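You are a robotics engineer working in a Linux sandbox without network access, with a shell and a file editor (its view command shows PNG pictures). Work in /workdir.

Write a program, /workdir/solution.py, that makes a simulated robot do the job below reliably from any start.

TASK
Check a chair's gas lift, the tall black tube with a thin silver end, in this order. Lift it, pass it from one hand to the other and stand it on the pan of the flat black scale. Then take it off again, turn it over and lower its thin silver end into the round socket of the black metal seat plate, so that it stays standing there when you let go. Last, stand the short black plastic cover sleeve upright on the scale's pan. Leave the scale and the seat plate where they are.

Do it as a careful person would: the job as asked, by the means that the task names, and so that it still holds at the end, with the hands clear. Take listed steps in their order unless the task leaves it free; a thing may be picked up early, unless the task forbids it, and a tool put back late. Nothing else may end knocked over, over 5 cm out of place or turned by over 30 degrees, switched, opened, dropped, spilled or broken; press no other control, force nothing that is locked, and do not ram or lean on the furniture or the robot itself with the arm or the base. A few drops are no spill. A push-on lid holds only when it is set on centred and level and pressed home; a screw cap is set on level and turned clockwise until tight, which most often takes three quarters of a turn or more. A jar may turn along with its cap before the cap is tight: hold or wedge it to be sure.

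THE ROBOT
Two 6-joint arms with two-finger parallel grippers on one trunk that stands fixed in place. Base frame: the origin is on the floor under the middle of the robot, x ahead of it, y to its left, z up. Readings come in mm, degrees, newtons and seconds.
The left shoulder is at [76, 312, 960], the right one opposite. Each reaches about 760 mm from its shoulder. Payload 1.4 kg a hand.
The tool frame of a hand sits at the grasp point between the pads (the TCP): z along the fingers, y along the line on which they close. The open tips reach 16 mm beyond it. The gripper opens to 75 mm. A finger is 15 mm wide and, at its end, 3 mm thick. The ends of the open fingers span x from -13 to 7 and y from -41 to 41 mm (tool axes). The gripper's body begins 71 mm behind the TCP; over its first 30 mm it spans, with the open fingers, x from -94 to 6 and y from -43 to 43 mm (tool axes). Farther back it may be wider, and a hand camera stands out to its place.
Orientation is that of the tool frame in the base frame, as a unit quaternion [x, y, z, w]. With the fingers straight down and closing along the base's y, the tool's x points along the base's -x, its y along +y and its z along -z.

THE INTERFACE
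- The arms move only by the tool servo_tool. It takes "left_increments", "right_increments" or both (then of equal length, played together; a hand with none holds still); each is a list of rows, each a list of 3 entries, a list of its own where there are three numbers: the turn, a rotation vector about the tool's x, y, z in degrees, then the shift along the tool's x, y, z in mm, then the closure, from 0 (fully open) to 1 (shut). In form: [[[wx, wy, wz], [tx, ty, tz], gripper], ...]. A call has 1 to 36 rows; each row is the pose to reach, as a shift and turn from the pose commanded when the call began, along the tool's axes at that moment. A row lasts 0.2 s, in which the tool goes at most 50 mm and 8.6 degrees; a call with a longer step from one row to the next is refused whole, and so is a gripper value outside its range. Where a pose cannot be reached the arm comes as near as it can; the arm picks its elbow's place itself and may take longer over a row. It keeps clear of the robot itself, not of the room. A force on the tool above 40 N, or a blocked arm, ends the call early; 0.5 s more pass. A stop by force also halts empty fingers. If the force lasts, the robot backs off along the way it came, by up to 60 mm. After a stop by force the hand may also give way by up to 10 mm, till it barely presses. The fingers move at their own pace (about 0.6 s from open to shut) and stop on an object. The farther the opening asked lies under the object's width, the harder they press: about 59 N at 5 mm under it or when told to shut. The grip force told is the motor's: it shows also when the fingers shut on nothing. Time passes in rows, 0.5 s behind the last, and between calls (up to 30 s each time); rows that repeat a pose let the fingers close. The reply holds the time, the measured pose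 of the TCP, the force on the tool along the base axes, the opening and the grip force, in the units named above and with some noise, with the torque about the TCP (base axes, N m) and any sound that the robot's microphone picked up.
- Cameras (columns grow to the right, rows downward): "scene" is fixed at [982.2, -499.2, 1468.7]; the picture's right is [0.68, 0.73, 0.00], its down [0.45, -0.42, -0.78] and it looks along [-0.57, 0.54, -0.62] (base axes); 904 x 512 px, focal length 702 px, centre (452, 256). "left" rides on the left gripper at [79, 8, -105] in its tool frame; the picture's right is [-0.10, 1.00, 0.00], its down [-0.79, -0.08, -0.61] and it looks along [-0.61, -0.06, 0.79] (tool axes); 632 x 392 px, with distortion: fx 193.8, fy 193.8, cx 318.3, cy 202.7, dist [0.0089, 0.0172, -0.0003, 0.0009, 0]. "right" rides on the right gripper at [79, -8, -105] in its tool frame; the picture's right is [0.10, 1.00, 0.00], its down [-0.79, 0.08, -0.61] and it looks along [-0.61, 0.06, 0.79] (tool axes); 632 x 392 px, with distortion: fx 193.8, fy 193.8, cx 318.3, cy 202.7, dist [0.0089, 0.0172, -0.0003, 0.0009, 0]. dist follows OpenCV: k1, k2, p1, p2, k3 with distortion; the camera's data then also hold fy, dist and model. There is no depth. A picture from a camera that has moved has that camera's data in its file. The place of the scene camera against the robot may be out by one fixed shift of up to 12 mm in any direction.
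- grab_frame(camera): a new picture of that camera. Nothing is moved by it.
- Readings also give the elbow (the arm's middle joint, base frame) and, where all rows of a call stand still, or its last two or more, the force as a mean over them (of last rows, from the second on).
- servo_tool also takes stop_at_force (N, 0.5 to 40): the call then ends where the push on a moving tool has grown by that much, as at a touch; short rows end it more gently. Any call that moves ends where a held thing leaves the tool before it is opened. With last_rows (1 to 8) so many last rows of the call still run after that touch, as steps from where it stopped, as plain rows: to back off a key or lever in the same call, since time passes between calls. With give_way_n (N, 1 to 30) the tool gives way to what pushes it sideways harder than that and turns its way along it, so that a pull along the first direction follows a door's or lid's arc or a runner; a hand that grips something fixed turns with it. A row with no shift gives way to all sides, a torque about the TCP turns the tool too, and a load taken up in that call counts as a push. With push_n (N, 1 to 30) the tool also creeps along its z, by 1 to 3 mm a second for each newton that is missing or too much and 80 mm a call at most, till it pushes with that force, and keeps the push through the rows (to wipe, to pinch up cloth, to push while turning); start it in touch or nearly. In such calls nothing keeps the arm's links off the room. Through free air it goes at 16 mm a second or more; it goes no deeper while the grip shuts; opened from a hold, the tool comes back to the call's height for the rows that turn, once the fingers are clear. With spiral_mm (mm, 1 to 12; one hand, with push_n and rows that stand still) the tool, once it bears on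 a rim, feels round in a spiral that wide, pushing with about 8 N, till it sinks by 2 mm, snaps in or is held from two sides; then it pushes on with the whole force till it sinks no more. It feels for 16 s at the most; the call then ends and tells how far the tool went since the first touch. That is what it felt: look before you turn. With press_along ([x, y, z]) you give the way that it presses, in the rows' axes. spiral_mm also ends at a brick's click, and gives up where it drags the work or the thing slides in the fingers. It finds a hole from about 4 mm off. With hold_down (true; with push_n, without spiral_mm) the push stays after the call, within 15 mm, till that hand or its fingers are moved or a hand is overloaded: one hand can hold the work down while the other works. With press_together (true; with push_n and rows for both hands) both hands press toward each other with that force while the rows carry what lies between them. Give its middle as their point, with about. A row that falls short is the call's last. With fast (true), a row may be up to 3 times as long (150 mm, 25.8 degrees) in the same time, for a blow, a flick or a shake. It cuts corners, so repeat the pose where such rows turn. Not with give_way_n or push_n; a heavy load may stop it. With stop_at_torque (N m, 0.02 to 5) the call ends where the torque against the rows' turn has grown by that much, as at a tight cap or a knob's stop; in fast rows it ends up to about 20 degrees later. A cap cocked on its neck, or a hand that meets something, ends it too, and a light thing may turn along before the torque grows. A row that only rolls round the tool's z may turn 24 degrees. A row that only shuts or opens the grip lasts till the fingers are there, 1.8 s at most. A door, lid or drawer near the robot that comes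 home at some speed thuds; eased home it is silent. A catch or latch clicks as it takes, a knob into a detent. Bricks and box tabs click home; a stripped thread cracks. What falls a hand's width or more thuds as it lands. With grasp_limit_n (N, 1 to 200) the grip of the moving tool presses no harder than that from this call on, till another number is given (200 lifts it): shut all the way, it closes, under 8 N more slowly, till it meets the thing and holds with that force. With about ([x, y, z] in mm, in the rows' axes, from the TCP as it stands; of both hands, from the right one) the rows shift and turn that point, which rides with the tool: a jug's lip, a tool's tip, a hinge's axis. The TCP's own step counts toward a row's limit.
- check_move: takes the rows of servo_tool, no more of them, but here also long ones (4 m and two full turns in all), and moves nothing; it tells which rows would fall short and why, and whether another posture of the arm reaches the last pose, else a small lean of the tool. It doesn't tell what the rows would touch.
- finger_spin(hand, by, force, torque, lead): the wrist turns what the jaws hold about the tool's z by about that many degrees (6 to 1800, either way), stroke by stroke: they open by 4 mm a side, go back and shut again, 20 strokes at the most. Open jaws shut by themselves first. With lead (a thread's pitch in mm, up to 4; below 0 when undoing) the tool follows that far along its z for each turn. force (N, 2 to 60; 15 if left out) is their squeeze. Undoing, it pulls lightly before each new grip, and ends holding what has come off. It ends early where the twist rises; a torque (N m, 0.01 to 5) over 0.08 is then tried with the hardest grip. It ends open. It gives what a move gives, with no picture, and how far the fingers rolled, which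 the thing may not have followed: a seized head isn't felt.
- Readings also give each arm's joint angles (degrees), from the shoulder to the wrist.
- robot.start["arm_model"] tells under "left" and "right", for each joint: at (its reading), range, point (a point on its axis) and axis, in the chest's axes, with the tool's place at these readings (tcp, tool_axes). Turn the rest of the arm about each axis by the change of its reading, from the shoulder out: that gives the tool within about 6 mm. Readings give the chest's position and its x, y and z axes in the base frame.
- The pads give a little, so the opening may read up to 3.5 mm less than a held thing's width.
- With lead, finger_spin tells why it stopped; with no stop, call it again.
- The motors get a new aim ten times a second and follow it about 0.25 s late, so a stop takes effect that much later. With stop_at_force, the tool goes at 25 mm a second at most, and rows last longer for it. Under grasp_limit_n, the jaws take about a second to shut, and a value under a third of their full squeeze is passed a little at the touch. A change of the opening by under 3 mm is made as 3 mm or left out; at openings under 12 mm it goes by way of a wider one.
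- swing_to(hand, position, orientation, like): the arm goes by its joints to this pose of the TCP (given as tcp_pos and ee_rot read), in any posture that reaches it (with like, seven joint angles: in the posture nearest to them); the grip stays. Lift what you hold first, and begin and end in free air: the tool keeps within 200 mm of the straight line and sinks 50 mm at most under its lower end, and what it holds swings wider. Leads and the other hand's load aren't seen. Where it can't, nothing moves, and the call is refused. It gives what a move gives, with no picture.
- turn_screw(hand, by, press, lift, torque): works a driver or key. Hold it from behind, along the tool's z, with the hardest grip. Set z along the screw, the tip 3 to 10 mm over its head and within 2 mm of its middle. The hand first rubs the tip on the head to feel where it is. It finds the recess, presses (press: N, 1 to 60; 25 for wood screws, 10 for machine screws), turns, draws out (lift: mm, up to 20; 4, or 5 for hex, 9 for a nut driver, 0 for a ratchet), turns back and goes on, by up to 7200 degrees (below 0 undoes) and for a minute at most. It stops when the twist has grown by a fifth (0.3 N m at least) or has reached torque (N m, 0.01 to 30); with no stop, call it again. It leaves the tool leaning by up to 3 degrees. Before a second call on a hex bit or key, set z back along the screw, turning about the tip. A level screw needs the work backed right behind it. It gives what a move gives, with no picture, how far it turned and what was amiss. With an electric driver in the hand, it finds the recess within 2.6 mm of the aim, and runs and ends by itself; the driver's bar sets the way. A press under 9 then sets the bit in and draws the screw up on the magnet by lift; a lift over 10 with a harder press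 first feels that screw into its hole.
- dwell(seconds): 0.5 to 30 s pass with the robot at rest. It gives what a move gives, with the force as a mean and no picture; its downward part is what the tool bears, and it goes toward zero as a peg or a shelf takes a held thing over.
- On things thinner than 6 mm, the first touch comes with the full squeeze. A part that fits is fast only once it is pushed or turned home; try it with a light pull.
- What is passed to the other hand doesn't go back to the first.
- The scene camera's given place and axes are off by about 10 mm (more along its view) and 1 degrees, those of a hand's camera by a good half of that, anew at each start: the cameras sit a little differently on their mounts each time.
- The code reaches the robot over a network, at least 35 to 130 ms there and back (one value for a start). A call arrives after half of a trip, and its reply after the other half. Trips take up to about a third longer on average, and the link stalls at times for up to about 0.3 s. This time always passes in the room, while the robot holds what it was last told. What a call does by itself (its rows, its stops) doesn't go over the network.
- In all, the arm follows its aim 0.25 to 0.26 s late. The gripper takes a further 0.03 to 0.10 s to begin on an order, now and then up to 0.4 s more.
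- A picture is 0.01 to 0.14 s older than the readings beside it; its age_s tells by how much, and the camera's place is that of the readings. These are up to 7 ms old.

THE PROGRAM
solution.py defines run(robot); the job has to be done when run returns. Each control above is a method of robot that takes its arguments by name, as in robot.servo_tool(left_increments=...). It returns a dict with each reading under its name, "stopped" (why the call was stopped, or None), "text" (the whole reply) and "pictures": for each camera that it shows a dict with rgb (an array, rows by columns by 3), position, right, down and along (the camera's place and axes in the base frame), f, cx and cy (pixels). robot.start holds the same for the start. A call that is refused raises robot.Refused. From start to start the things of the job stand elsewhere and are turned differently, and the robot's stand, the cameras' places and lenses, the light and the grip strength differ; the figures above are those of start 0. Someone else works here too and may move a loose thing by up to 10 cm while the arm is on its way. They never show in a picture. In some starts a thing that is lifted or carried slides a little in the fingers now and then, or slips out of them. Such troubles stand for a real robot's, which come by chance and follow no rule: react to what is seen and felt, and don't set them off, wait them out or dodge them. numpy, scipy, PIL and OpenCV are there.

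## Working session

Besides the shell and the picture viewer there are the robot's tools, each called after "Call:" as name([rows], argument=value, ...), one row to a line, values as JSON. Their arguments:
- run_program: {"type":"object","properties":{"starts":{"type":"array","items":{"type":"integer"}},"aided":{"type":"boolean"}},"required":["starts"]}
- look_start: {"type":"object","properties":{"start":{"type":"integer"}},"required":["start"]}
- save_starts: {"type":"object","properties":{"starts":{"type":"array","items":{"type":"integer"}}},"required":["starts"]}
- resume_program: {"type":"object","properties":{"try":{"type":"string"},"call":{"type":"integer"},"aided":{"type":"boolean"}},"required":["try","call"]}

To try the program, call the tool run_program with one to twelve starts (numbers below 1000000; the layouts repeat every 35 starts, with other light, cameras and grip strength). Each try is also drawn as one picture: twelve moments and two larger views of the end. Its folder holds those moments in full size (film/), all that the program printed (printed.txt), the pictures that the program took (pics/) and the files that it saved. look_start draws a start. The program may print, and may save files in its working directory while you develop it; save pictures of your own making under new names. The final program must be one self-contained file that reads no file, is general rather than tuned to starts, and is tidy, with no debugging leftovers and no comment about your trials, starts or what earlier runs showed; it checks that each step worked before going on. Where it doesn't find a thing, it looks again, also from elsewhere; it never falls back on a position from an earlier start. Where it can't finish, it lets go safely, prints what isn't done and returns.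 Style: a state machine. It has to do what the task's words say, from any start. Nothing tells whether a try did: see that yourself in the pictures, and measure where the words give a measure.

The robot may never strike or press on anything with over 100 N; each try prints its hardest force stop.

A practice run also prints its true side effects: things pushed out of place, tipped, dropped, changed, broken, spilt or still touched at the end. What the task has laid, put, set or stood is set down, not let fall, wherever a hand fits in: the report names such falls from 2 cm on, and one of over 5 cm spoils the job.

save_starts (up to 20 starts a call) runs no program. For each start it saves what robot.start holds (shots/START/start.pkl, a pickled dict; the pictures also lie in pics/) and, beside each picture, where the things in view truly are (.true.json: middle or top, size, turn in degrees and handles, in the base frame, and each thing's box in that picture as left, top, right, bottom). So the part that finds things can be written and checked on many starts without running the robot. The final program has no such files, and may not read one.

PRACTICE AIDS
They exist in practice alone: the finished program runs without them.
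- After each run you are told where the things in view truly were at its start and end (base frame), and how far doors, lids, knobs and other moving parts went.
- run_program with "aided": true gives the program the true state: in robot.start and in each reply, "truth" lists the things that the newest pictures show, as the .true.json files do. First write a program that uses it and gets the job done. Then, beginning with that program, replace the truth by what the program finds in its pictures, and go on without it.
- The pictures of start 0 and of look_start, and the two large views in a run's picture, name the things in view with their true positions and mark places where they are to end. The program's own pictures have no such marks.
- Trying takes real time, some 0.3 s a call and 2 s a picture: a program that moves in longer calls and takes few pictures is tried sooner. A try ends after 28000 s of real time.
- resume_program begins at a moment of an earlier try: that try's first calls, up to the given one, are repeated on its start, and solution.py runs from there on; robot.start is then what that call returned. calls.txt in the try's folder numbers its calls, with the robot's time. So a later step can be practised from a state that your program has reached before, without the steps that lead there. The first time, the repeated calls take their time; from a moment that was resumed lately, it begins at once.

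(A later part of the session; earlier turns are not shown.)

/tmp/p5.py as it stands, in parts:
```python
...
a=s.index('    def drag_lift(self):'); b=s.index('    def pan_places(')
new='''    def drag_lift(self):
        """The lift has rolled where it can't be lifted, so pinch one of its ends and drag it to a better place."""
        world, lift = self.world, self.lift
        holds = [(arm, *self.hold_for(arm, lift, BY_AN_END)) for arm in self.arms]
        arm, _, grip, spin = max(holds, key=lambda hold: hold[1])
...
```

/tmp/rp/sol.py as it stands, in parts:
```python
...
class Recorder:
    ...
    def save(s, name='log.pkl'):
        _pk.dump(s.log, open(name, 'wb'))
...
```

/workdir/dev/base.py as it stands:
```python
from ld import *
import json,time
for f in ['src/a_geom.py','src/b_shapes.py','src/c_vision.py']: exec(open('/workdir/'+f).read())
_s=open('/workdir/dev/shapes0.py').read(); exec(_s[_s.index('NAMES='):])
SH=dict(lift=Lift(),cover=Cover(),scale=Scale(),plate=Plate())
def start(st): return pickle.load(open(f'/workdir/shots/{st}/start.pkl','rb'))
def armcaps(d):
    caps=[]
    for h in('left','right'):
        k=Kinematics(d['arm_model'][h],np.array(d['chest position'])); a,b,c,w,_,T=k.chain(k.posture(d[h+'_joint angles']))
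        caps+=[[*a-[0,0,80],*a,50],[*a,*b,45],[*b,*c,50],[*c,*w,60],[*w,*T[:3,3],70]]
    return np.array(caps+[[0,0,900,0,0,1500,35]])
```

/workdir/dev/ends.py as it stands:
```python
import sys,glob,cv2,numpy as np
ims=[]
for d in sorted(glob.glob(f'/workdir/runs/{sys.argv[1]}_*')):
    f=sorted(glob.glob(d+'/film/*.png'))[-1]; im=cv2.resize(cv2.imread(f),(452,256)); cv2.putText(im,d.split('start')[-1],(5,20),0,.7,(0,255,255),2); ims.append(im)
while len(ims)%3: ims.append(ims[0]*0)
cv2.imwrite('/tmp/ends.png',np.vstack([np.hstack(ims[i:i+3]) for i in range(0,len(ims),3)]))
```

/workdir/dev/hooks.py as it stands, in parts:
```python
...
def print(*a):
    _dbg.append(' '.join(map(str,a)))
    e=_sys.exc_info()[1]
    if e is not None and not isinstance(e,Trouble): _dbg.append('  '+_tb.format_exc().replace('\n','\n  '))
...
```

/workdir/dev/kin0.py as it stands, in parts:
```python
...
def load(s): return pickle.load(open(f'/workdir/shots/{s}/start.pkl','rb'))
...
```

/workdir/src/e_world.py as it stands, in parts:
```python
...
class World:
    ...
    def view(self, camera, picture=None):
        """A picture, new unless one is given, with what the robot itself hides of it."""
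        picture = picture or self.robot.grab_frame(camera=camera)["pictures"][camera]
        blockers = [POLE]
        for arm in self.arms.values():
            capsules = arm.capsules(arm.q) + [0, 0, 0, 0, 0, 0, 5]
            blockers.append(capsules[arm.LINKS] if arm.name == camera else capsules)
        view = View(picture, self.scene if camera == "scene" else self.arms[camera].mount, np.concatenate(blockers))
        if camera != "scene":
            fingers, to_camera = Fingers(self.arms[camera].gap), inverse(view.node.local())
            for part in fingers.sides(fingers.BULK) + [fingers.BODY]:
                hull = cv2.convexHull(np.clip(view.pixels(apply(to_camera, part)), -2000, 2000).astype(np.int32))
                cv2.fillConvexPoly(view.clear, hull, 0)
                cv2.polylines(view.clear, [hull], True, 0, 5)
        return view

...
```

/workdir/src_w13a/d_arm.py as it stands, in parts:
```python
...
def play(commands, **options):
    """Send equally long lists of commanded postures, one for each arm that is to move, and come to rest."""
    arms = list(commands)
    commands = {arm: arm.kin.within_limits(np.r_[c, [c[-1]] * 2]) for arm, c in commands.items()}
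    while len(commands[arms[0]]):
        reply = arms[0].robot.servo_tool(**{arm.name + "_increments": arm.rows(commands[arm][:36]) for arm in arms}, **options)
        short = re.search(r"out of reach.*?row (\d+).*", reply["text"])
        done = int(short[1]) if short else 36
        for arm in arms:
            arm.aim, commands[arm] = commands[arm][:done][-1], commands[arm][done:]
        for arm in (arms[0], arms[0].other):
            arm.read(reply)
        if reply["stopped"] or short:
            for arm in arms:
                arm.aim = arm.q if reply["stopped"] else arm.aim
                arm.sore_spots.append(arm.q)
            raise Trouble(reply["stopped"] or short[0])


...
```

```bash
cd /workdir && sed -i "/print('   lean'/d" src/e_world.py && sed -i "/print('   borne'/d" src/g_hands.py && cat src/[a-h]_*.py > solution.py && python3 -m py_compile solution.py && awk 'length>130 {print FNR": "$0}' solution.py; grep -n "print(" solution.py; diff dev/final_043.py solution.py
```

```text
1944:                print(f"Trouble in {state.__name__}: {trouble}")
1947:                return print("The gas lift is weighed and stands in the socket; the cover sleeve stands on the scale.")
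2407:        print("Not done:", "; ".join(step for step, done in steps.items() if not done) or "the last check")
270,273c270
<     RADIUS, gloss = 0.0, 1.1
< 
<     def radius_at(self, height):
<         return self.RADIUS
---
>     gloss = 1.1
317c314
<     RADIUS, WALL, LENGTH, MIDDLE = 33.3, 62.0, 77.0, 37.0
---
>     RADIUS, WALL, NECK, LENGTH, MIDDLE = 33.3, 62.0, 27.8, 77.0, 37.0
321a319,321
>     def radius_at(self, height):
>         return self.NECK + 1 if height > self.LENGTH else self.RADIUS
> 
323c323
<         return lathe_outline([(self.RADIUS, 0), (self.RADIUS, self.WALL), (27.8, self.LENGTH)], eye)
---
>         return lathe_outline([(self.RADIUS, 0), (self.RADIUS, self.WALL), (self.NECK, self.LENGTH)], eye)
1015c1015
< PLAIN, LIKELY = 0.62, 0.45
---
> PLAIN, LIKELY, PLUMB = 0.62, 0.45, np.cos(np.radians(8))
1168c1168
<         return body.parent is None and T[2, 2] > 0.9 and inside.all()
---
>         return body.parent is None and T[2, 2] > PLUMB and inside.all()
1284c1284,1285
<         Where the pictures or the opening speak against its grip, it may be held anywhere along its length."""
---
>         Where the pictures or the opening speak against its grip, it may be held anywhere along its length;
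>         so may the cover sleeve at any time, as the rings at its top look like its foot."""
1287c1288
<         if not (self.confirms(body, share=0.4) and body.shape.fills(arm.gap, height_of(grip))):
---
>         if isinstance(body.shape, Cover) or not (self.confirms(body, share=0.4) and body.shape.fills(arm.gap, height_of(grip))):
1290c1291
<             heights = [h for h in np.arange(10, body.shape.LENGTH, 22) if body.shape.fills(arm.gap, h)]
---
>             heights = [h for h in np.arange(body.shape.LENGTH + 10, 0, -20) if body.shape.fills(arm.gap, h)]
1297a1299,1307
>     def leaning(self, body):
>         """For a thing that stands on the scale: a leaning pose that fits the pictures much better, or None."""
>         if body.parent is not None or not upright(body.world()) or self.beside(Scale, body.world()[None, :3, 3]) > 0:
>             return None
>         rival = Node(body.local(), spread(9, 9, 6, 9, 9, 0, about=body.shape.MIDDLE * UP), shape=body.shape)
>         search_twice(self.sightings_of(rival), [rival])
>         gain = merit(self.sightings_of(rival)) - merit(self.sightings_of(body))
>         return rival if gain > 20 and rival.local()[2, 2] < PLUMB else None
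> 
1299c1309
<         """Try whether a load has slid far in the fingers, or a flat thing lies the other way round."""
---
>         """Try whether a load has slid far in the fingers, a flat thing lies the other way round or the sleeve leans."""
1302a1313,1314
>         if Cover in self.things and (rival := self.leaning(self.things[Cover])) is not None:
>             contests.append((self.things[Cover], [rival]))
1846,1847c1858,1861
<         level, (_, _, height) = levelled(body.shape, place)
<         arm.hand.measured(levelled(body.shape, body.world())[1], height, 1.5)
---
>         (level, (_, _, height)), reached = levelled(body.shape, place), levelled(body.shape, body.world())[1]
>         if upright(place) and reached[2] > height + 10:
>             raise Trouble(f"the {body.shape.name} bears on something too soon")
>         arm.hand.measured(reached, height, 1.5)
```

```bash
cd /workdir && cp solution.py dev/final_048.py && cp -r src src_w13b && timeout 300 python3 dev/fake.py 17 2>&1 | tail -3
```

```text
    if d.any(): log.append(f"FETCH {d.round()} lean {angle_between(J.lift.world()[:3,2],UP):.0f}")
                                                     ^^^^^^^^^^^^^
NameError: name 'angle_between' is not defined. Did you mean: 'gap_between'?
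```

Call:
run_program(starts=[262,263,264,265,266,267,268,269,270,271,272,273], aided=false)

```text
start 262: the program ran to its end; ended at 448 s after 225 calls; force stops 0; side effects: none; picture: runs/048_start262/film.png
truly, at the start (base frame, mm): gas lift middle [489.0, 236.0, 860.0], turned -167.0 degrees; parts scale pan top [500.0, -10.0, 733.0], turned -90.0 degrees; gas lift socket top [386.0, -279.0, 746.0], turned -76.0 degrees; gas lift cover middle [729.0, -3.0, 746.0], turned 130.0 degrees; parts scale tare button middle [396.0, -65.0, 734.0], slid to -0.0 (shut 0.0, open 2.0); tilt tension knob middle [480.0, -256.0, 764.0], turned to 0.0 degrees (shut 0.0, open 720.0); seat plate middle [430.0, -268.0, 746.0], turned -76.0 degrees; parts scale middle [482.0, -10.0, 724.0], turned -90.0 degrees
truly, at the end (base frame, mm): gas lift middle [386.0, -279.0, 891.0], turned -49.0 degrees; parts scale pan top [500.0, -10.0, 733.0], turned -90.0 degrees; gas lift socket top [386.0, -279.0, 746.0], turned -76.0 degrees; gas lift cover middle [506.0, -17.0, 764.0], turned 131.0 degrees; height lever middle [429.0, -455.0, 746.0], turned to -0.0 degrees (shut 0.0, open 6.0)
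truly, parts that move: parts scale tare button slides from 0 (shut) to 2 (open) mm: -0 at the start, -0 to -0 on the way, -0 at the end; tilt tension knob turns from 0 (shut) to 720 (open) degrees: 0 at the start, 0 to 0 on the way, 0 at the end; height lever turns from 0 (shut) to 6 (open) degrees: -0 at the start, -0 to -0 on the way, -0 at the end; inner sleeve of the cover slides from 0 (shut) to 46 (open) mm: -0 at the start, -0 to -0 on the way, -0 at the end; middle sleeve of the cover slides from 0 (shut) to 46 (open) mm: -0 at the start, -0 to -0 on the way, -0 at the end; top drawer slides from 0 (shut) to 380 (open) mm: 0 at the start, 0 to 0 on the way, 0 at the end; pack release turns from 0 (shut) to 12 (open) degrees: -0 at the start, -0 to -0 on the way, -0 at the end; driver trigger slides from 0 (shut) to 7 (open) mm: -0 at the start, -0 to -0 on the way, -0 at the end
Trouble in take_cover: stopped in row 8 (left hand): the held thing left the tool; the commanded pose is now the measured one
The gas lift is weighed and stands in the socket; the cover sleeve stands on the scale.

start 263: the program ran to its end; ended at 376 s after 185 calls; force stops 0; side effects: none; picture: runs/048_start263/film.png
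truly, at the start (base frame, mm): gas lift middle [469.0, 169.0, 860.0], turned -147.0 degrees; parts scale pan top [458.0, -65.0, 733.0], turned -90.0 degrees; gas lift socket top [456.0, -337.0, 746.0], turned 172.0 degrees; gas lift cover middle [684.0, -155.0, 746.0], turned 24.0 degrees; parts scale tare button middle [354.0, -120.0, 734.0], slid to -0.0 (shut 0.0, open 2.0); height lever middle [277.0, -312.0, 746.0], turned to -0.0 degrees (shut 0.0, open 6.0); parts scale middle [440.0, -65.0, 724.0], turned -90.0 degrees; seat plate middle [450.0, -381.0, 746.0], turned 172.0 degrees; tilt tension knob middle [443.0, -433.0, 764.0], turned to 0.0 degrees (shut 0.0, open 720.0)
truly, at the end (base frame, mm): gas lift middle [456.0, -337.0, 892.0], turned -159.0 degrees; parts scale pan top [458.0, -65.0, 733.0], turned -90.0 degrees; gas lift socket top [456.0, -337.0, 746.0], turned 172.0 degrees; gas lift cover middle [467.0, -58.0, 764.0], turned 39.0 degrees; height lever middle [277.0, -312.0, 746.0], turned to -0.0 degrees (shut 0.0, open 6.0); tilt tension knob middle [443.0, -433.0, 764.0], turned to 0.0 degrees (shut 0.0, open 720.0); seat plate middle [450.0, -381.0, 746.0], turned 172.0 degrees
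truly, parts that move: parts scale tare button slides from 0 (shut) to 2 (open) mm: -0 at the start, -0 to -0 on the way, -0 at the end; height lever turns from 0 (shut) to 6 (open) degrees: -0 at the start, -0 to -0 on the way, -0 at the end; tilt tension knob turns from 0 (shut) to 720 (open) degrees: 0 at the start, 0 to 0 on the way, 0 at the end; inner sleeve of the cover slides from 0 (shut) to 46 (open) mm: -0 at the start, -0 to -0 on the way, -0 at the end; middle sleeve of the cover slides from 0 (shut) to 46 (open) mm: -0 at the start, -0 to -0 on the way, -0 at the end; top drawer slides from 0 (shut) to 380 (open) mm: 0 at the start, 0 to 0 on the way, 0 at the end; pack release turns from 0 (shut) to 12 (open) degrees: -0 at the start, -0 to -0 on the way, -0 at the end; driver bit turns from 0 (shut) to 360 (open) degrees: -0 at the start, -0 to -0 on the way, -0 at the end
The gas lift is weighed and stands in the socket; the cover sleeve stands on the scale.

start 264: the program ran to its end; ended at 436 s after 207 calls; force stops 0; side effects: none; picture: runs/048_start264/film.png
truly, at the start (base frame, mm): gas lift middle [520.0, 117.0, 860.0], turned -113.0 degrees; parts scale pan top [508.0, -123.0, 733.0], turned -90.0 degrees; gas lift socket top [567.0, -411.0, 746.0], turned 10.0 degrees; gas lift cover middle [799.0, -155.0, 746.0], turned -25.0 degrees; parts scale tare button middle [404.0, -178.0, 734.0], slid to -0.0 (shut 0.0, open 2.0); parts scale middle [490.0, -123.0, 724.0], turned -90.0 degrees; tilt tension knob middle [549.0, -316.0, 764.0], turned to 0.0 degrees (shut 0.0, open 720.0)
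truly, at the end (base frame, mm): gas lift middle [567.0, -412.0, 891.0], turned 174.0 degrees; parts scale pan top [508.0, -123.0, 733.0], turned -90.0 degrees; gas lift socket top [567.0, -412.0, 746.0], turned 11.0 degrees; gas lift cover middle [516.0, -120.0, 764.0], turned -10.0 degrees
truly, parts that move: parts scale tare button slides from 0 (shut) to 2 (open) mm: -0 at the start, -0 to -0 on the way, -0 at the end; tilt tension knob turns from 0 (shut) to 720 (open) degrees: 0 at the start, 0 to 0 on the way, 0 at the end; inner sleeve of the cover slides from 0 (shut) to 46 (open) mm: -0 at the start, -0 to -0 on the way, -0 at the end; middle sleeve of the cover slides from 0 (shut) to 46 (open) mm: -0 at the start, -0 to -0 on the way, -0 at the end; height lever turns from 0 (shut) to 6 (open) degrees: -0 at the start, -0 to -0 on the way, -0 at the end; top drawer slides from 0 (shut) to 380 (open) mm: 0 at the start, 0 to 0 on the way, 0 at the end; driver bit turns from 0 (shut) to 360 (open) degrees: -0 at the start, -0 to -0 on the way, -0 at the end; pack release turns from 0 (shut) to 12 (open) degrees: -0 at the start, -0 to -0 on the way, -0 at the end
The gas lift is weighed and stands in the socket; the cover sleeve stands on the scale.

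start 265: the program ran to its end; ended at 504 s after 263 calls; force stops 0; side effects: none; picture: runs/048_start265/film.png
truly, at the start (base frame, mm): gas lift middle [505.0, 293.0, 860.0], turned 59.0 degrees; parts scale pan top [492.0, 40.0, 733.0], turned -90.0 degrees; gas lift socket top [537.0, -175.0, 746.0], turned 177.0 degrees; gas lift cover middle [721.0, 30.0, 746.0], turned -119.0 degrees; height lever middle [356.0, -165.0, 746.0], turned to -0.0 degrees (shut 0.0, open 6.0); parts scale tare button middle [388.0, -15.0, 734.0], slid to -0.0 (shut 0.0, open 2.0); parts scale middle [474.0, 40.0, 724.0], turned -90.0 degrees; tilt tension knob middle [532.0, -272.0, 764.0], turned to 0.0 degrees (shut 0.0, open 720.0); seat plate middle [535.0, -220.0, 746.0], turned 177.0 degrees
truly, at the end (base frame, mm): gas lift middle [537.0, -175.0, 889.0], turned 79.0 degrees; parts scale pan top [480.0, 42.0, 733.0], turned -86.0 degrees; gas lift socket top [537.0, -175.0, 746.0], turned 177.0 degrees; gas lift cover middle [486.0, 48.0, 764.0], turned -97.0 degrees
truly, parts that move: height lever turns from 0 (shut) to 6 (open) degrees: -0 at the start, -0 to -0 on the way, -0 at the end; parts scale tare button slides from 0 (shut) to 2 (open) mm: -0 at the start, -0 to -0 on the way, -0 at the end; tilt tension knob turns from 0 (shut) to 720 (open) degrees: 0 at the start, 0 to 0 on the way, 0 at the end; inner sleeve of the cover slides from 0 (shut) to 46 (open) mm: -0 at the start, -0 to -0 on the way, -0 at the end; middle sleeve of the cover slides from 0 (shut) to 46 (open) mm: -0 at the start, -0 to -0 on the way, -0 at the end; pack release turns from 0 (shut) to 12 (open) degrees: -0 at the start, -0 to -0 on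 the way, -0 at the end
Trouble in take_lift: stopped in row 15 (left hand): the held thing left the tool; the commanded pose is now the measured one
Trouble in stand_cover: stopped in row 6 (left hand): the held thing left the tool; the commanded pose is now the measured one
Trouble in take_cover: the scale has been moved
Trouble in recover: the scale has been moved
The gas lift is weighed and stands in the socket; the cover sleeve stands on the scale.

start 266: the simulator could not run this start; take another

start 267: the program ran to its end; ended at 394 s after 189 calls; force stops 0; side effects: none; picture: runs/048_start267/film.png
truly, at the start (base frame, mm): gas lift middle [461.0, 187.0, 860.0], turned -106.0 degrees; parts scale pan top [458.0, -43.0, 733.0], turned -90.0 degrees; gas lift socket top [501.0, -289.0, 746.0], turned -130.0 degrees; gas lift cover middle [745.0, 20.0, 746.0], turned 153.0 degrees; parts scale tare button middle [354.0, -98.0, 734.0], slid to -0.0 (shut 0.0, open 2.0); parts scale middle [440.0, -43.0, 724.0], turned -90.0 degrees; height lever middle [385.0, -428.0, 746.0], turned to -0.0 degrees (shut 0.0, open 6.0); seat plate middle [536.0, -318.0, 746.0], turned -130.0 degrees; tilt tension knob middle [576.0, -352.0, 764.0], turned to 0.0 degrees (shut 0.0, open 720.0)
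truly, at the end (base frame, mm): gas lift middle [501.0, -289.0, 891.0], turned -172.0 degrees; gas lift socket top [501.0, -289.0, 746.0], turned -130.0 degrees; gas lift cover middle [464.0, -48.0, 764.0], turned 130.0 degrees; height lever middle [385.0, -428.0, 746.0], turned to -0.0 degrees (shut 0.0, open 6.0)
truly, parts that move: parts scale tare button slides from 0 (shut) to 2 (open) mm: -0 at the start, -0 to -0 on the way, -0 at the end; height lever turns from 0 (shut) to 6 (open) degrees: -0 at the start, -0 to -0 on the way, -0 at the end; tilt tension knob turns from 0 (shut) to 720 (open) degrees: 0 at the start, 0 to 0 on the way, 0 at the end; inner sleeve of the cover slides from 0 (shut) to 46 (open) mm: -0 at the start, -0 to -0 on the way, -0 at the end; middle sleeve of the cover slides from 0 (shut) to 46 (open) mm: -0 at the start, -0 to -0 on the way, -0 at the end; top drawer slides from 0 (shut) to 380 (open) mm: 0 at the start, 0 to 0 on the way, 0 at the end; pack release turns from 0 (shut) to 12 (open) degrees: -0 at the start, -0 to -0 on the way, -0 at the end; driver bit turns from 0 (shut) to 360 (open) degrees: -0 at the start, -0 to -0 on the way, -0 at the end
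The gas lift is weighed and stands in the socket; the cover sleeve stands on the scale.

start 268: the program ran to its end; ended at 732 s after 369 calls; force stops 0; side effects: none; picture: runs/048_start268/film.png
truly, at the start (base frame, mm): gas lift middle [484.0, 108.0, 860.0], turned 88.0 degrees; parts scale pan top [508.0, -31.0, 733.0], turned -90.0 degrees; gas lift socket top [596.0, -268.0, 746.0], turned 148.0 degrees; gas lift cover middle [758.0, -1.0, 746.0], turned -70.0 degrees; height lever middle [442.0, -172.0, 746.0], turned to -0.0 degrees (shut 0.0, open 6.0); parts scale tare button middle [404.0, -86.0, 734.0], slid to -0.0 (shut 0.0, open 2.0); tilt tension knob middle [544.0, -350.0, 764.0], turned to 0.0 degrees (shut 0.0, open 720.0); parts scale middle [490.0, -31.0, 724.0], turned -90.0 degrees; seat plate middle [572.0, -306.0, 746.0], turned 148.0 degrees
truly, at the end (base frame, mm): gas lift middle [596.0, -268.0, 889.0], turned -160.0 degrees; parts scale pan top [508.0, -31.0, 733.0], turned -90.0 degrees; gas lift socket top [596.0, -268.0, 746.0], turned 148.0 degrees; gas lift cover middle [515.0, -26.0, 764.0], turned -65.0 degrees
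truly, parts that move: height lever turns from 0 (shut) to 6 (open) degrees: -0 at the start, -0 to -0 on the way, -0 at the end; parts scale tare button slides from 0 (shut) to 2 (open) mm: -0 at the start, -0 to -0 on the way, -0 at the end; tilt tension knob turns from 0 (shut) to 720 (open) degrees: 0 at the start, 0 to 0 on the way, 0 at the end; inner sleeve of the cover slides from 0 (shut) to 46 (open) mm: -0 at the start, -0 to -0 on the way, -0 at the end; middle sleeve of the cover slides from 0 (shut) to 46 (open) mm: -0 at the start, -0 to -0 on the way, -0 at the end; top drawer slides from 0 (shut) to 380 (open) mm: 0 at the start, 0 to 0 on the way, 0 at the end; pack release turns from 0 (shut) to 12 (open) degrees: -0 at the start, -0 to -0 on the way, -0 at the end; driver trigger slides from 0 (shut) to 7 (open) mm: -0 at the start, -0 to -0 on the way, -0 at the end
Trouble in take_lift: stopped in row 7 (right hand): the held thing left the tool; the commanded pose is now the measured one
Trouble in recover: the gas lift has left the fingers
Trouble in recover: stopped in row 1 (right hand): the held thing left the tool; the commanded pose is now the measured one
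Trouble in take_lift: stopped in row 15 (right hand): the held thing left the tool; the commanded pose is now the measured one
Trouble in take_lift: stopped in row 6 (right hand): the held thing left the tool; the commanded pose is now the measured one
Trouble in take_lift: stopped in row 7 (right hand): the held thing left the tool; the commanded pose is now the measured one
Trouble in take_lift: stopped in row 6 (right hand): the held thing left the tool; the commanded pose is now the measured one
Trouble in take_cover: stopped in row 14 (right hand): the held thing left the tool; the commanded pose is now the measured one
The gas lift is weighed and stands in the socket; the cover sleeve stands on the scale.

start 269: the program ran to its end; ended at 352 s after 176 calls; force stops 0; side effects: none; picture: runs/048_start269/film.png
truly, at the start (base frame, mm): gas lift middle [526.0, 244.0, 860.0], turned 79.0 degrees; parts scale pan top [458.0, -4.0, 733.0], turned -90.0 degrees; gas lift socket top [516.0, -362.0, 746.0], turned -7.0 degrees; gas lift cover middle [674.0, -26.0, 746.0], turned -18.0 degrees; parts scale tare button middle [354.0, -59.0, 734.0], slid to -0.0 (shut 0.0, open 2.0); parts scale middle [440.0, -4.0, 724.0], turned -90.0 degrees; tilt tension knob middle [527.0, -265.0, 764.0], turned to 0.0 degrees (shut 0.0, open 720.0); seat plate middle [521.0, -317.0, 746.0], turned -7.0 degrees; inner sleeve of the cover middle [674.0, -26.0, 762.0], slid to -0.0 (shut 0.0, open 46.0); middle sleeve of the cover middle [674.0, -26.0, 754.0], slid to -0.0 (shut 0.0, open 46.0)
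truly, at the end (base frame, mm): gas lift middle [516.0, -362.0, 891.0], turned -2.0 degrees; gas lift socket top [516.0, -362.0, 746.0], turned -7.0 degrees; gas lift cover middle [466.0, 2.0, 764.0], turned -15.0 degrees
truly, parts that move: parts scale tare button slides from 0 (shut) to 2 (open) mm: -0 at the start, -0 to -0 on the way, -0 at the end; tilt tension knob turns from 0 (shut) to 720 (open) degrees: 0 at the start, 0 to 0 on the way, 0 at the end; inner sleeve of the cover slides from 0 (shut) to 46 (open) mm: -0 at the start, -0 to -0 on the way, -0 at the end; middle sleeve of the cover slides from 0 (shut) to 46 (open) mm: -0 at the start, -0 to -0 on the way, -0 at the end; front right armrest hole slides from 0 (shut) to 0 (open) mm: -0 at the start, -0 to -0 on the way, -0 at the end; height lever turns from 0 (shut) to 6 (open) degrees: -0 at the start, -0 to -0 on the way, -0 at the end; top drawer slides from 0 (shut) to 380 (open) mm: 0 at the start, 0 to 0 on the way, 0 at the end; pack release turns from 0 (shut) to 12 (open) degrees: -0 at the start, -0 to -0 on the way, -0 at the end
The gas lift is weighed and stands in the socket; the cover sleeve stands on the scale.

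start 270: the program ran to its end; ended at 392 s after 205 calls; force stops 0; side effects: none; picture: runs/048_start270/film.png
truly, at the start (base frame, mm): gas lift middle [492.0, 288.0, 860.0], turned 113.0 degrees; parts scale pan top [489.0, 40.0, 733.0], turned -90.0 degrees; gas lift socket top [383.0, -256.0, 746.0], turned -14.0 degrees; gas lift cover middle [663.0, 42.0, 746.0], turned 120.0 degrees; tilt tension knob middle [407.0, -162.0, 764.0], turned to 0.0 degrees (shut 0.0, open 720.0); parts scale tare button middle [385.0, -15.0, 734.0], slid to -0.0 (shut 0.0, open 2.0); seat plate middle [394.0, -212.0, 746.0], turned -14.0 degrees; parts scale middle [471.0, 40.0, 724.0], turned -90.0 degrees; height lever middle [559.0, -300.0, 746.0], turned to -0.0 degrees (shut 0.0, open 6.0)
truly, at the end (base frame, mm): gas lift middle [383.0, -256.0, 892.0], turned 108.0 degrees; parts scale pan top [489.0, 40.0, 733.0], turned -90.0 degrees; gas lift socket top [383.0, -256.0, 746.0], turned -14.0 degrees; gas lift cover middle [497.0, 35.0, 764.0], turned 133.0 degrees
truly, parts that move: tilt tension knob turns from 0 (shut) to 720 (open) degrees: 0 at the start, 0 to 0 on the way, 0 at the end; parts scale tare button slides from 0 (shut) to 2 (open) mm: -0 at the start, -0 to -0 on the way, -0 at the end; height lever turns from 0 (shut) to 6 (open) degrees: -0 at the start, -0 to -0 on the way, -0 at the end; inner sleeve of the cover slides from 0 (shut) to 46 (open) mm: -0 at the start, -0 to -0 on the way, -0 at the end; middle sleeve of the cover slides from 0 (shut) to 46 (open) mm: -0 at the start, -0 to -0 on the way, -0 at the end; top drawer slides from 0 (shut) to 380 (open) mm: 0 at the start, 0 to 0 on the way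, 0 at the end; pack release turns from 0 (shut) to 12 (open) degrees: -0 at the start, -0 to -0 on the way, -0 at the end; driver bit turns from 0 (shut) to 360 (open) degrees: -0 at the start, -0 to -0 on the way, -0 at the end
Trouble in take_lift: stopped in row 7 (right hand): the held thing left the tool; the commanded pose is now the measured one
The gas lift is weighed and stands in the socket; the cover sleeve stands on the scale.

start 271: the program ran to its end; ended at 387 s after 191 calls; force stops 0; side effects: none; picture: runs/048_start271/film.png
truly, at the start (base frame, mm): gas lift middle [473.0, 186.0, 860.0], turned 18.0 degrees; parts scale pan top [458.0, -5.0, 733.0], turned -90.0 degrees; gas lift socket top [390.0, -312.0, 746.0], turned 5.0 degrees; gas lift cover middle [734.0, 36.0, 746.0], turned -40.0 degrees; tilt tension knob middle [382.0, -215.0, 764.0], turned to 0.0 degrees (shut 0.0, open 720.0); parts scale tare button middle [354.0, -60.0, 734.0], slid to -0.0 (shut 0.0, open 2.0); seat plate middle [386.0, -267.0, 746.0], turned 5.0 degrees; parts scale middle [440.0, -5.0, 724.0], turned -90.0 degrees; height lever middle [570.0, -297.0, 746.0], turned to -0.0 degrees (shut 0.0, open 6.0)
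truly, at the end (base frame, mm): gas lift middle [390.0, -312.0, 889.0], turned 87.0 degrees; gas lift socket top [390.0, -312.0, 746.0], turned 5.0 degrees; gas lift cover middle [465.0, -11.0, 764.0], turned -64.0 degrees; tilt tension knob middle [382.0, -215.0, 764.0], turned to 0.0 degrees (shut 0.0, open 720.0)
truly, parts that move: tilt tension knob turns from 0 (shut) to 720 (open) degrees: 0 at the start, 0 to 0 on the way, 0 at the end; parts scale tare button slides from 0 (shut) to 2 (open) mm: -0 at the start, -0 to -0 on the way, -0 at the end; height lever turns from 0 (shut) to 6 (open) degrees: -0 at the start, -0 to -0 on the way, -0 at the end; inner sleeve of the cover slides from 0 (shut) to 46 (open) mm: -0 at the start, -0 to -0 on the way, -0 at the end; middle sleeve of the cover slides from 0 (shut) to 46 (open) mm: -0 at the start, -0 to -0 on the way, -0 at the end; top drawer slides from 0 (shut) to 380 (open) mm: 0 at the start, 0 to 0 on the way, 0 at the end; driver bit turns from 0 (shut) to 360 (open) degrees: -0 at the start, -0 to -0 on the way, -0 at the end; pack release turns from 0 (shut) to 12 (open) degrees: -0 at the start, -0 to -0 on the way, -0 at the end
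Trouble in take_cover: the cover sleeve has been moved
The gas lift is weighed and stands in the socket; the cover sleeve stands on the scale.

start 272: the program ran to its end; ended at 374 s after 182 calls; force stops 0; side effects: none; picture: runs/048_start272/film.png
truly, at the start (base frame, mm): gas lift middle [482.0, 298.0, 860.0], turned -26.0 degrees; parts scale pan top [421.0, 40.0, 733.0], turned -90.0 degrees; gas lift socket top [466.0, -278.0, 746.0], turned 84.0 degrees; gas lift cover middle [586.0, -2.0, 746.0], turned 146.0 degrees; tilt tension knob middle [369.0, -267.0, 764.0], turned to 0.0 degrees (shut 0.0, open 720.0); parts scale tare button middle [317.0, -15.0, 734.0], slid to -0.0 (shut 0.0, open 2.0); height lever middle [486.0, -98.0, 746.0], turned to -0.0 degrees (shut 0.0, open 6.0); seat plate middle [421.0, -273.0, 746.0], turned 84.0 degrees; parts scale middle [403.0, 40.0, 724.0], turned -90.0 degrees; inner sleeve of the cover middle [586.0, -2.0, 762.0], slid to -0.0 (shut 0.0, open 46.0); middle sleeve of the cover middle [586.0, -2.0, 754.0], slid to -0.0 (shut 0.0, open 46.0)
truly, at the end (base frame, mm): gas lift middle [466.0, -278.0, 889.0], turned 120.0 degrees; gas lift socket top [466.0, -278.0, 746.0], turned 84.0 degrees; gas lift cover middle [428.0, 33.0, 764.0], turned 140.0 degrees; tilt tension knob middle [369.0, -267.0, 764.0], turned to 0.0 degrees (shut 0.0, open 720.0); seat plate middle [421.0, -273.0, 746.0], turned 84.0 degrees
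truly, parts that move: tilt tension knob turns from 0 (shut) to 720 (open) degrees: 0 at the start, 0 to 0 on the way, 0 at the end; parts scale tare button slides from 0 (shut) to 2 (open) mm: -0 at the start, -0 to -0 on the way, -0 at the end; height lever turns from 0 (shut) to 6 (open) degrees: -0 at the start, -0 to -0 on the way, -0 at the end; inner sleeve of the cover slides from 0 (shut) to 46 (open) mm: -0 at the start, -0 to -0 on the way, -0 at the end; middle sleeve of the cover slides from 0 (shut) to 46 (open) mm: -0 at the start, -0 to -0 on the way, -0 at the end; driver bit turns from 0 (shut) to 360 (open) degrees: -0 at the start, -0 to -0 on the way, -0 at the end; top drawer slides from 0 (shut) to 380 (open) mm: 0 at the start, 0 to 0 on the way, 0 at the end; pack release turns from 0 (shut) to 12 (open) degrees: -0 at the start, -0 to -0 on the way, -0 at the end
The gas lift is weighed and stands in the socket; the cover sleeve stands on the scale.

start 273: the program ran to its end; ended at 437 s after 220 calls; force stops 0; side effects: none; picture: runs/048_start273/film.png
truly, at the start (base frame, mm): gas lift middle [404.0, 126.0, 860.0], turned -38.0 degrees; parts scale pan top [426.0, -10.0, 733.0], turned -90.0 degrees; gas lift socket top [448.0, -270.0, 746.0], turned 143.0 degrees; gas lift cover middle [625.0, 42.0, 746.0], turned -7.0 degrees; height lever middle [304.0, -160.0, 746.0], turned to -0.0 degrees (shut 0.0, open 6.0); parts scale tare button middle [322.0, -65.0, 734.0], slid to -0.0 (shut 0.0, open 2.0); parts scale middle [408.0, -10.0, 724.0], turned -90.0 degrees; tilt tension knob middle [389.0, -347.0, 764.0], turned to 0.0 degrees (shut 0.0, open 720.0); seat plate middle [421.0, -306.0, 746.0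], turned 143.0 degrees; inner sleeve of the cover middle [625.0, 42.0, 762.0], slid to -0.0 (shut 0.0, open 46.0); middle sleeve of the cover middle [625.0, 42.0, 754.0], slid to -0.0 (shut 0.0, open 46.0)
truly, at the end (base frame, mm): gas lift middle [448.0, -270.0, 889.0], turned -105.0 degrees; parts scale pan top [426.0, -10.0, 733.0], turned -90.0 degrees; gas lift socket top [448.0, -270.0, 746.0], turned 143.0 degrees; gas lift cover middle [432.0, -16.0, 764.0], turned -22.0 degrees; tilt tension knob middle [389.0, -347.0, 764.0], turned to 0.0 degrees (shut 0.0, open 720.0); seat plate middle [421.0, -306.0, 746.0], turned 143.0 degrees; height lever middle [304.0, -160.0, 746.0], turned to -0.0 degrees (shut 0.0, open 6.0)
truly, parts that move: height lever turns from 0 (shut) to 6 (open) degrees: -0 at the start, -0 to -0 on the way, -0 at the end; parts scale tare button slides from 0 (shut) to 2 (open) mm: -0 at the start, -0 to -0 on the way, -0 at the end; tilt tension knob turns from 0 (shut) to 720 (open) degrees: 0 at the start, 0 to 0 on the way, 0 at the end; inner sleeve of the cover slides from 0 (shut) to 46 (open) mm: -0 at the start, -0 to -0 on the way, -0 at the end; middle sleeve of the cover slides from 0 (shut) to 46 (open) mm: -0 at the start, -0 to -0 on the way, -0 at the end; driver bit turns from 0 (shut) to 360 (open) degrees: -0 at the start, -0 to -0 on the way, -0 at the end; pack release turns from 0 (shut) to 12 (open) degrees: -0 at the start, -0 to -0 on the way, -0 at the end; top drawer slides from 0 (shut) to 380 (open) mm: 0 at the start, 0 to 0 on the way, 0 at the end
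Trouble in insert: stopped in row 8 (right hand): the held thing left the tool; the commanded pose is now the measured one
The gas lift is weighed and stands in the socket; the cover sleeve stands on the scale.
```

```bash
cd /workdir && sed -i 's/angle_between(J.lift.world()\[:3,2\],UP)/np.degrees(np.arccos(J.lift.world()[2,2]))/' dev/fake.py; ls -d runs/048*; [ -f runs/048_start266/film.png ] || rm -rf runs/048_start266; python3 dev/ends.py 048; grep swing runs/048_start265/calls.txt; ls runs/048_start265/pics/*_scene.png | xargs -n1 basename | cut -c1-3 | tail -32 | tr '\n' ' '
```

```text
runs/048_start262
runs/048_start263
runs/048_start264
runs/048_start265
runs/048_start267
runs/048_start268
runs/048_start269
runs/048_start270
runs/048_start271
runs/048_start272
runs/048_start273
149 156 161 165 169 175 180 185 188 191 194 199 205 208 211 215 218 221 225 229 233 238 246 249 252 255 260 263 266 270 274 278 
```

View /tmp/ends.png

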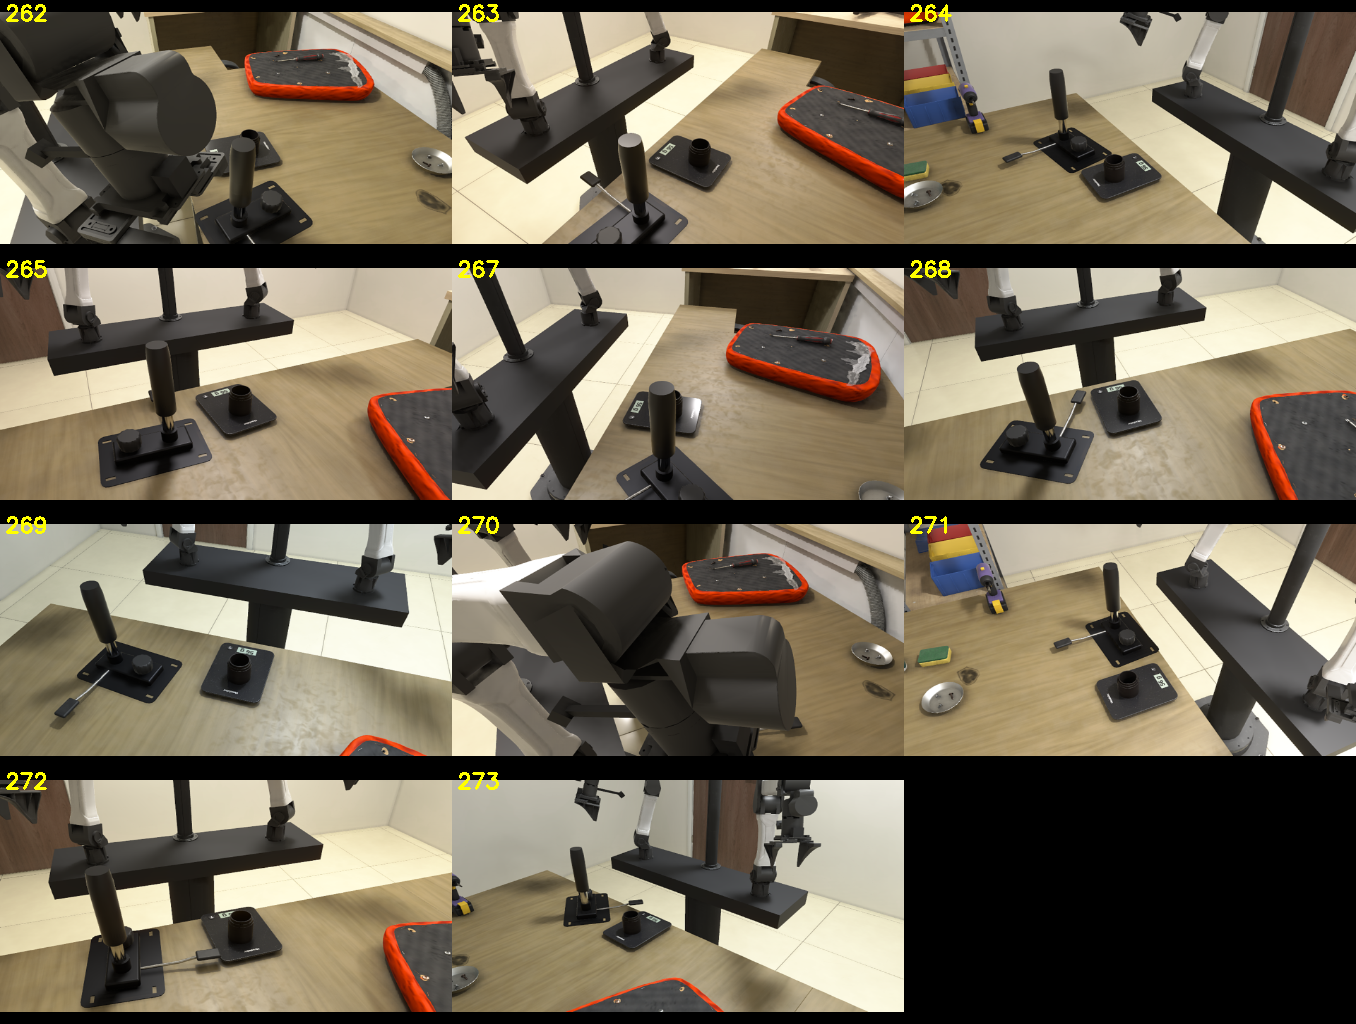

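View /workdir/runs/048_start265/film.png

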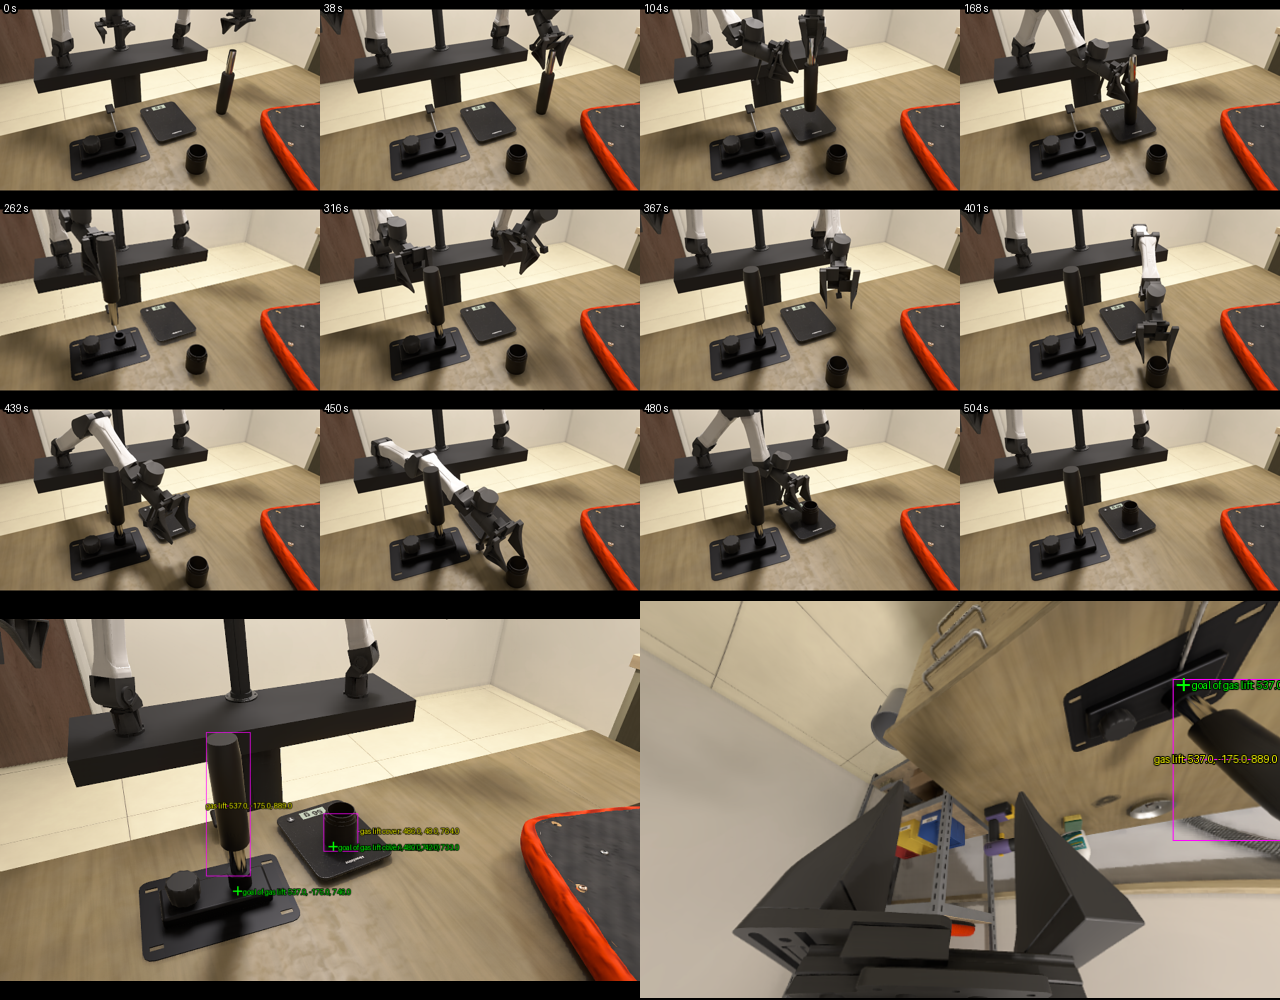

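View /workdir/runs/048_start268/film.png

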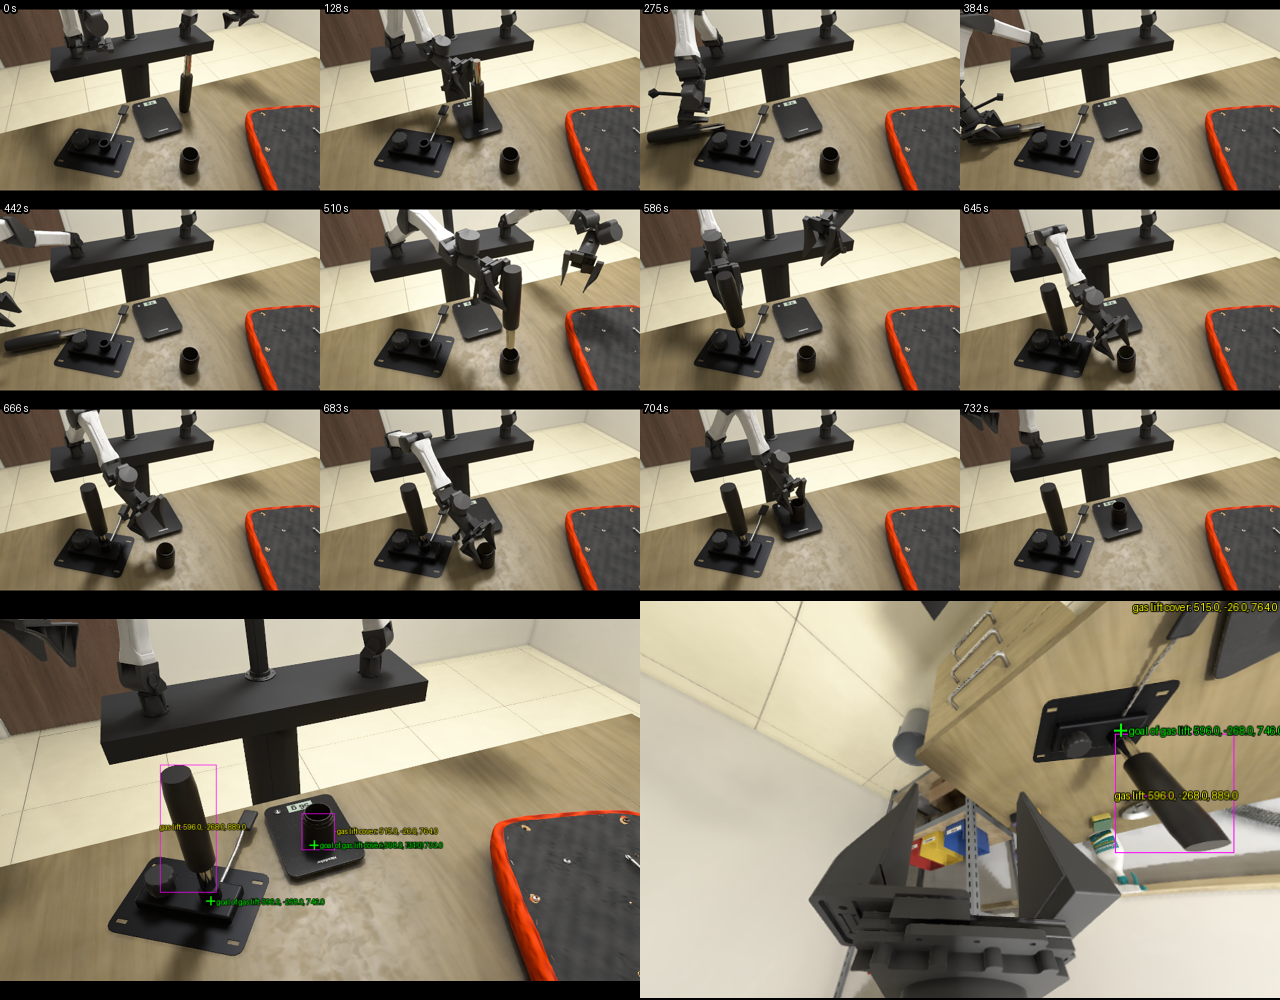

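```bash
cd /workdir && sed -n 178,215p runs/048_start265/calls.txt | tr '\n' ';' | sed 's/grab_frame/G/g; s/servo_tool/S/g'; python3 - <<'E'
from PIL import Image, ImageDraw
import json
out=Image.new('RGB',(1500,800))
for i,n in enumerate((208,211,215,218,221,225)):
    im=Image.open(f'runs/048_start265/pics/{n}_scene.png').convert('RGB').crop((330,160,730,480)).resize((500,400),Image.LANCZOS).point(lambda v:int(255*(v/255)**0.6))
    ImageDraw.Draw(im).text((4,4),str(n),fill=(255,0,0)); out.paste(im,((i%3)*500,(i//3)*400))
    try: print(n,json.load(open(f'runs/048_start265/pics/{n+1}_left.json'))['position'])
    except Exception as e: print(n,'-')
out.save('/tmp/a.png')
E
```

```text
178 343.8 s G;179 343.9 s G;180 347.0 s S;181 349.3 s S;182 352.7 s S;183 352.7 s G;184 352.8 s G;185 358.3 s S;186 360.2 s S;187 362.4 s S;188 366.2 s S;189 366.2 s G;190 366.3 s G;191 366.4 s G;192 367.3 s G;193 367.4 s G;194 367.5 s G;195 370.8 s G;196 370.9 s G;197 370.9 s G;198 378.8 s S;199 378.9 s G;200 378.9 s G;201 382.6 s S;202 382.6 s G;203 382.7 s G;204 386.1 s S;205 386.2 s G;206 386.2 s G;207 390.1 s S;208 393.4 s S;209 393.5 s G;210 393.6 s G;211 397.3 s S;212 400.7 s S;213 400.7 s G;214 400.8 s G;215 403.7 s S;208 [545.8, 148.6, 851.6]
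211 [545.8, 148.9, 851.7]
215 [575.6, 108.8, 754.2]
218 [611.7, 88.1, 749.3]
221 [636.1, 75.8, 731.4]
225 [634.1, 74.3, 733.2]
```

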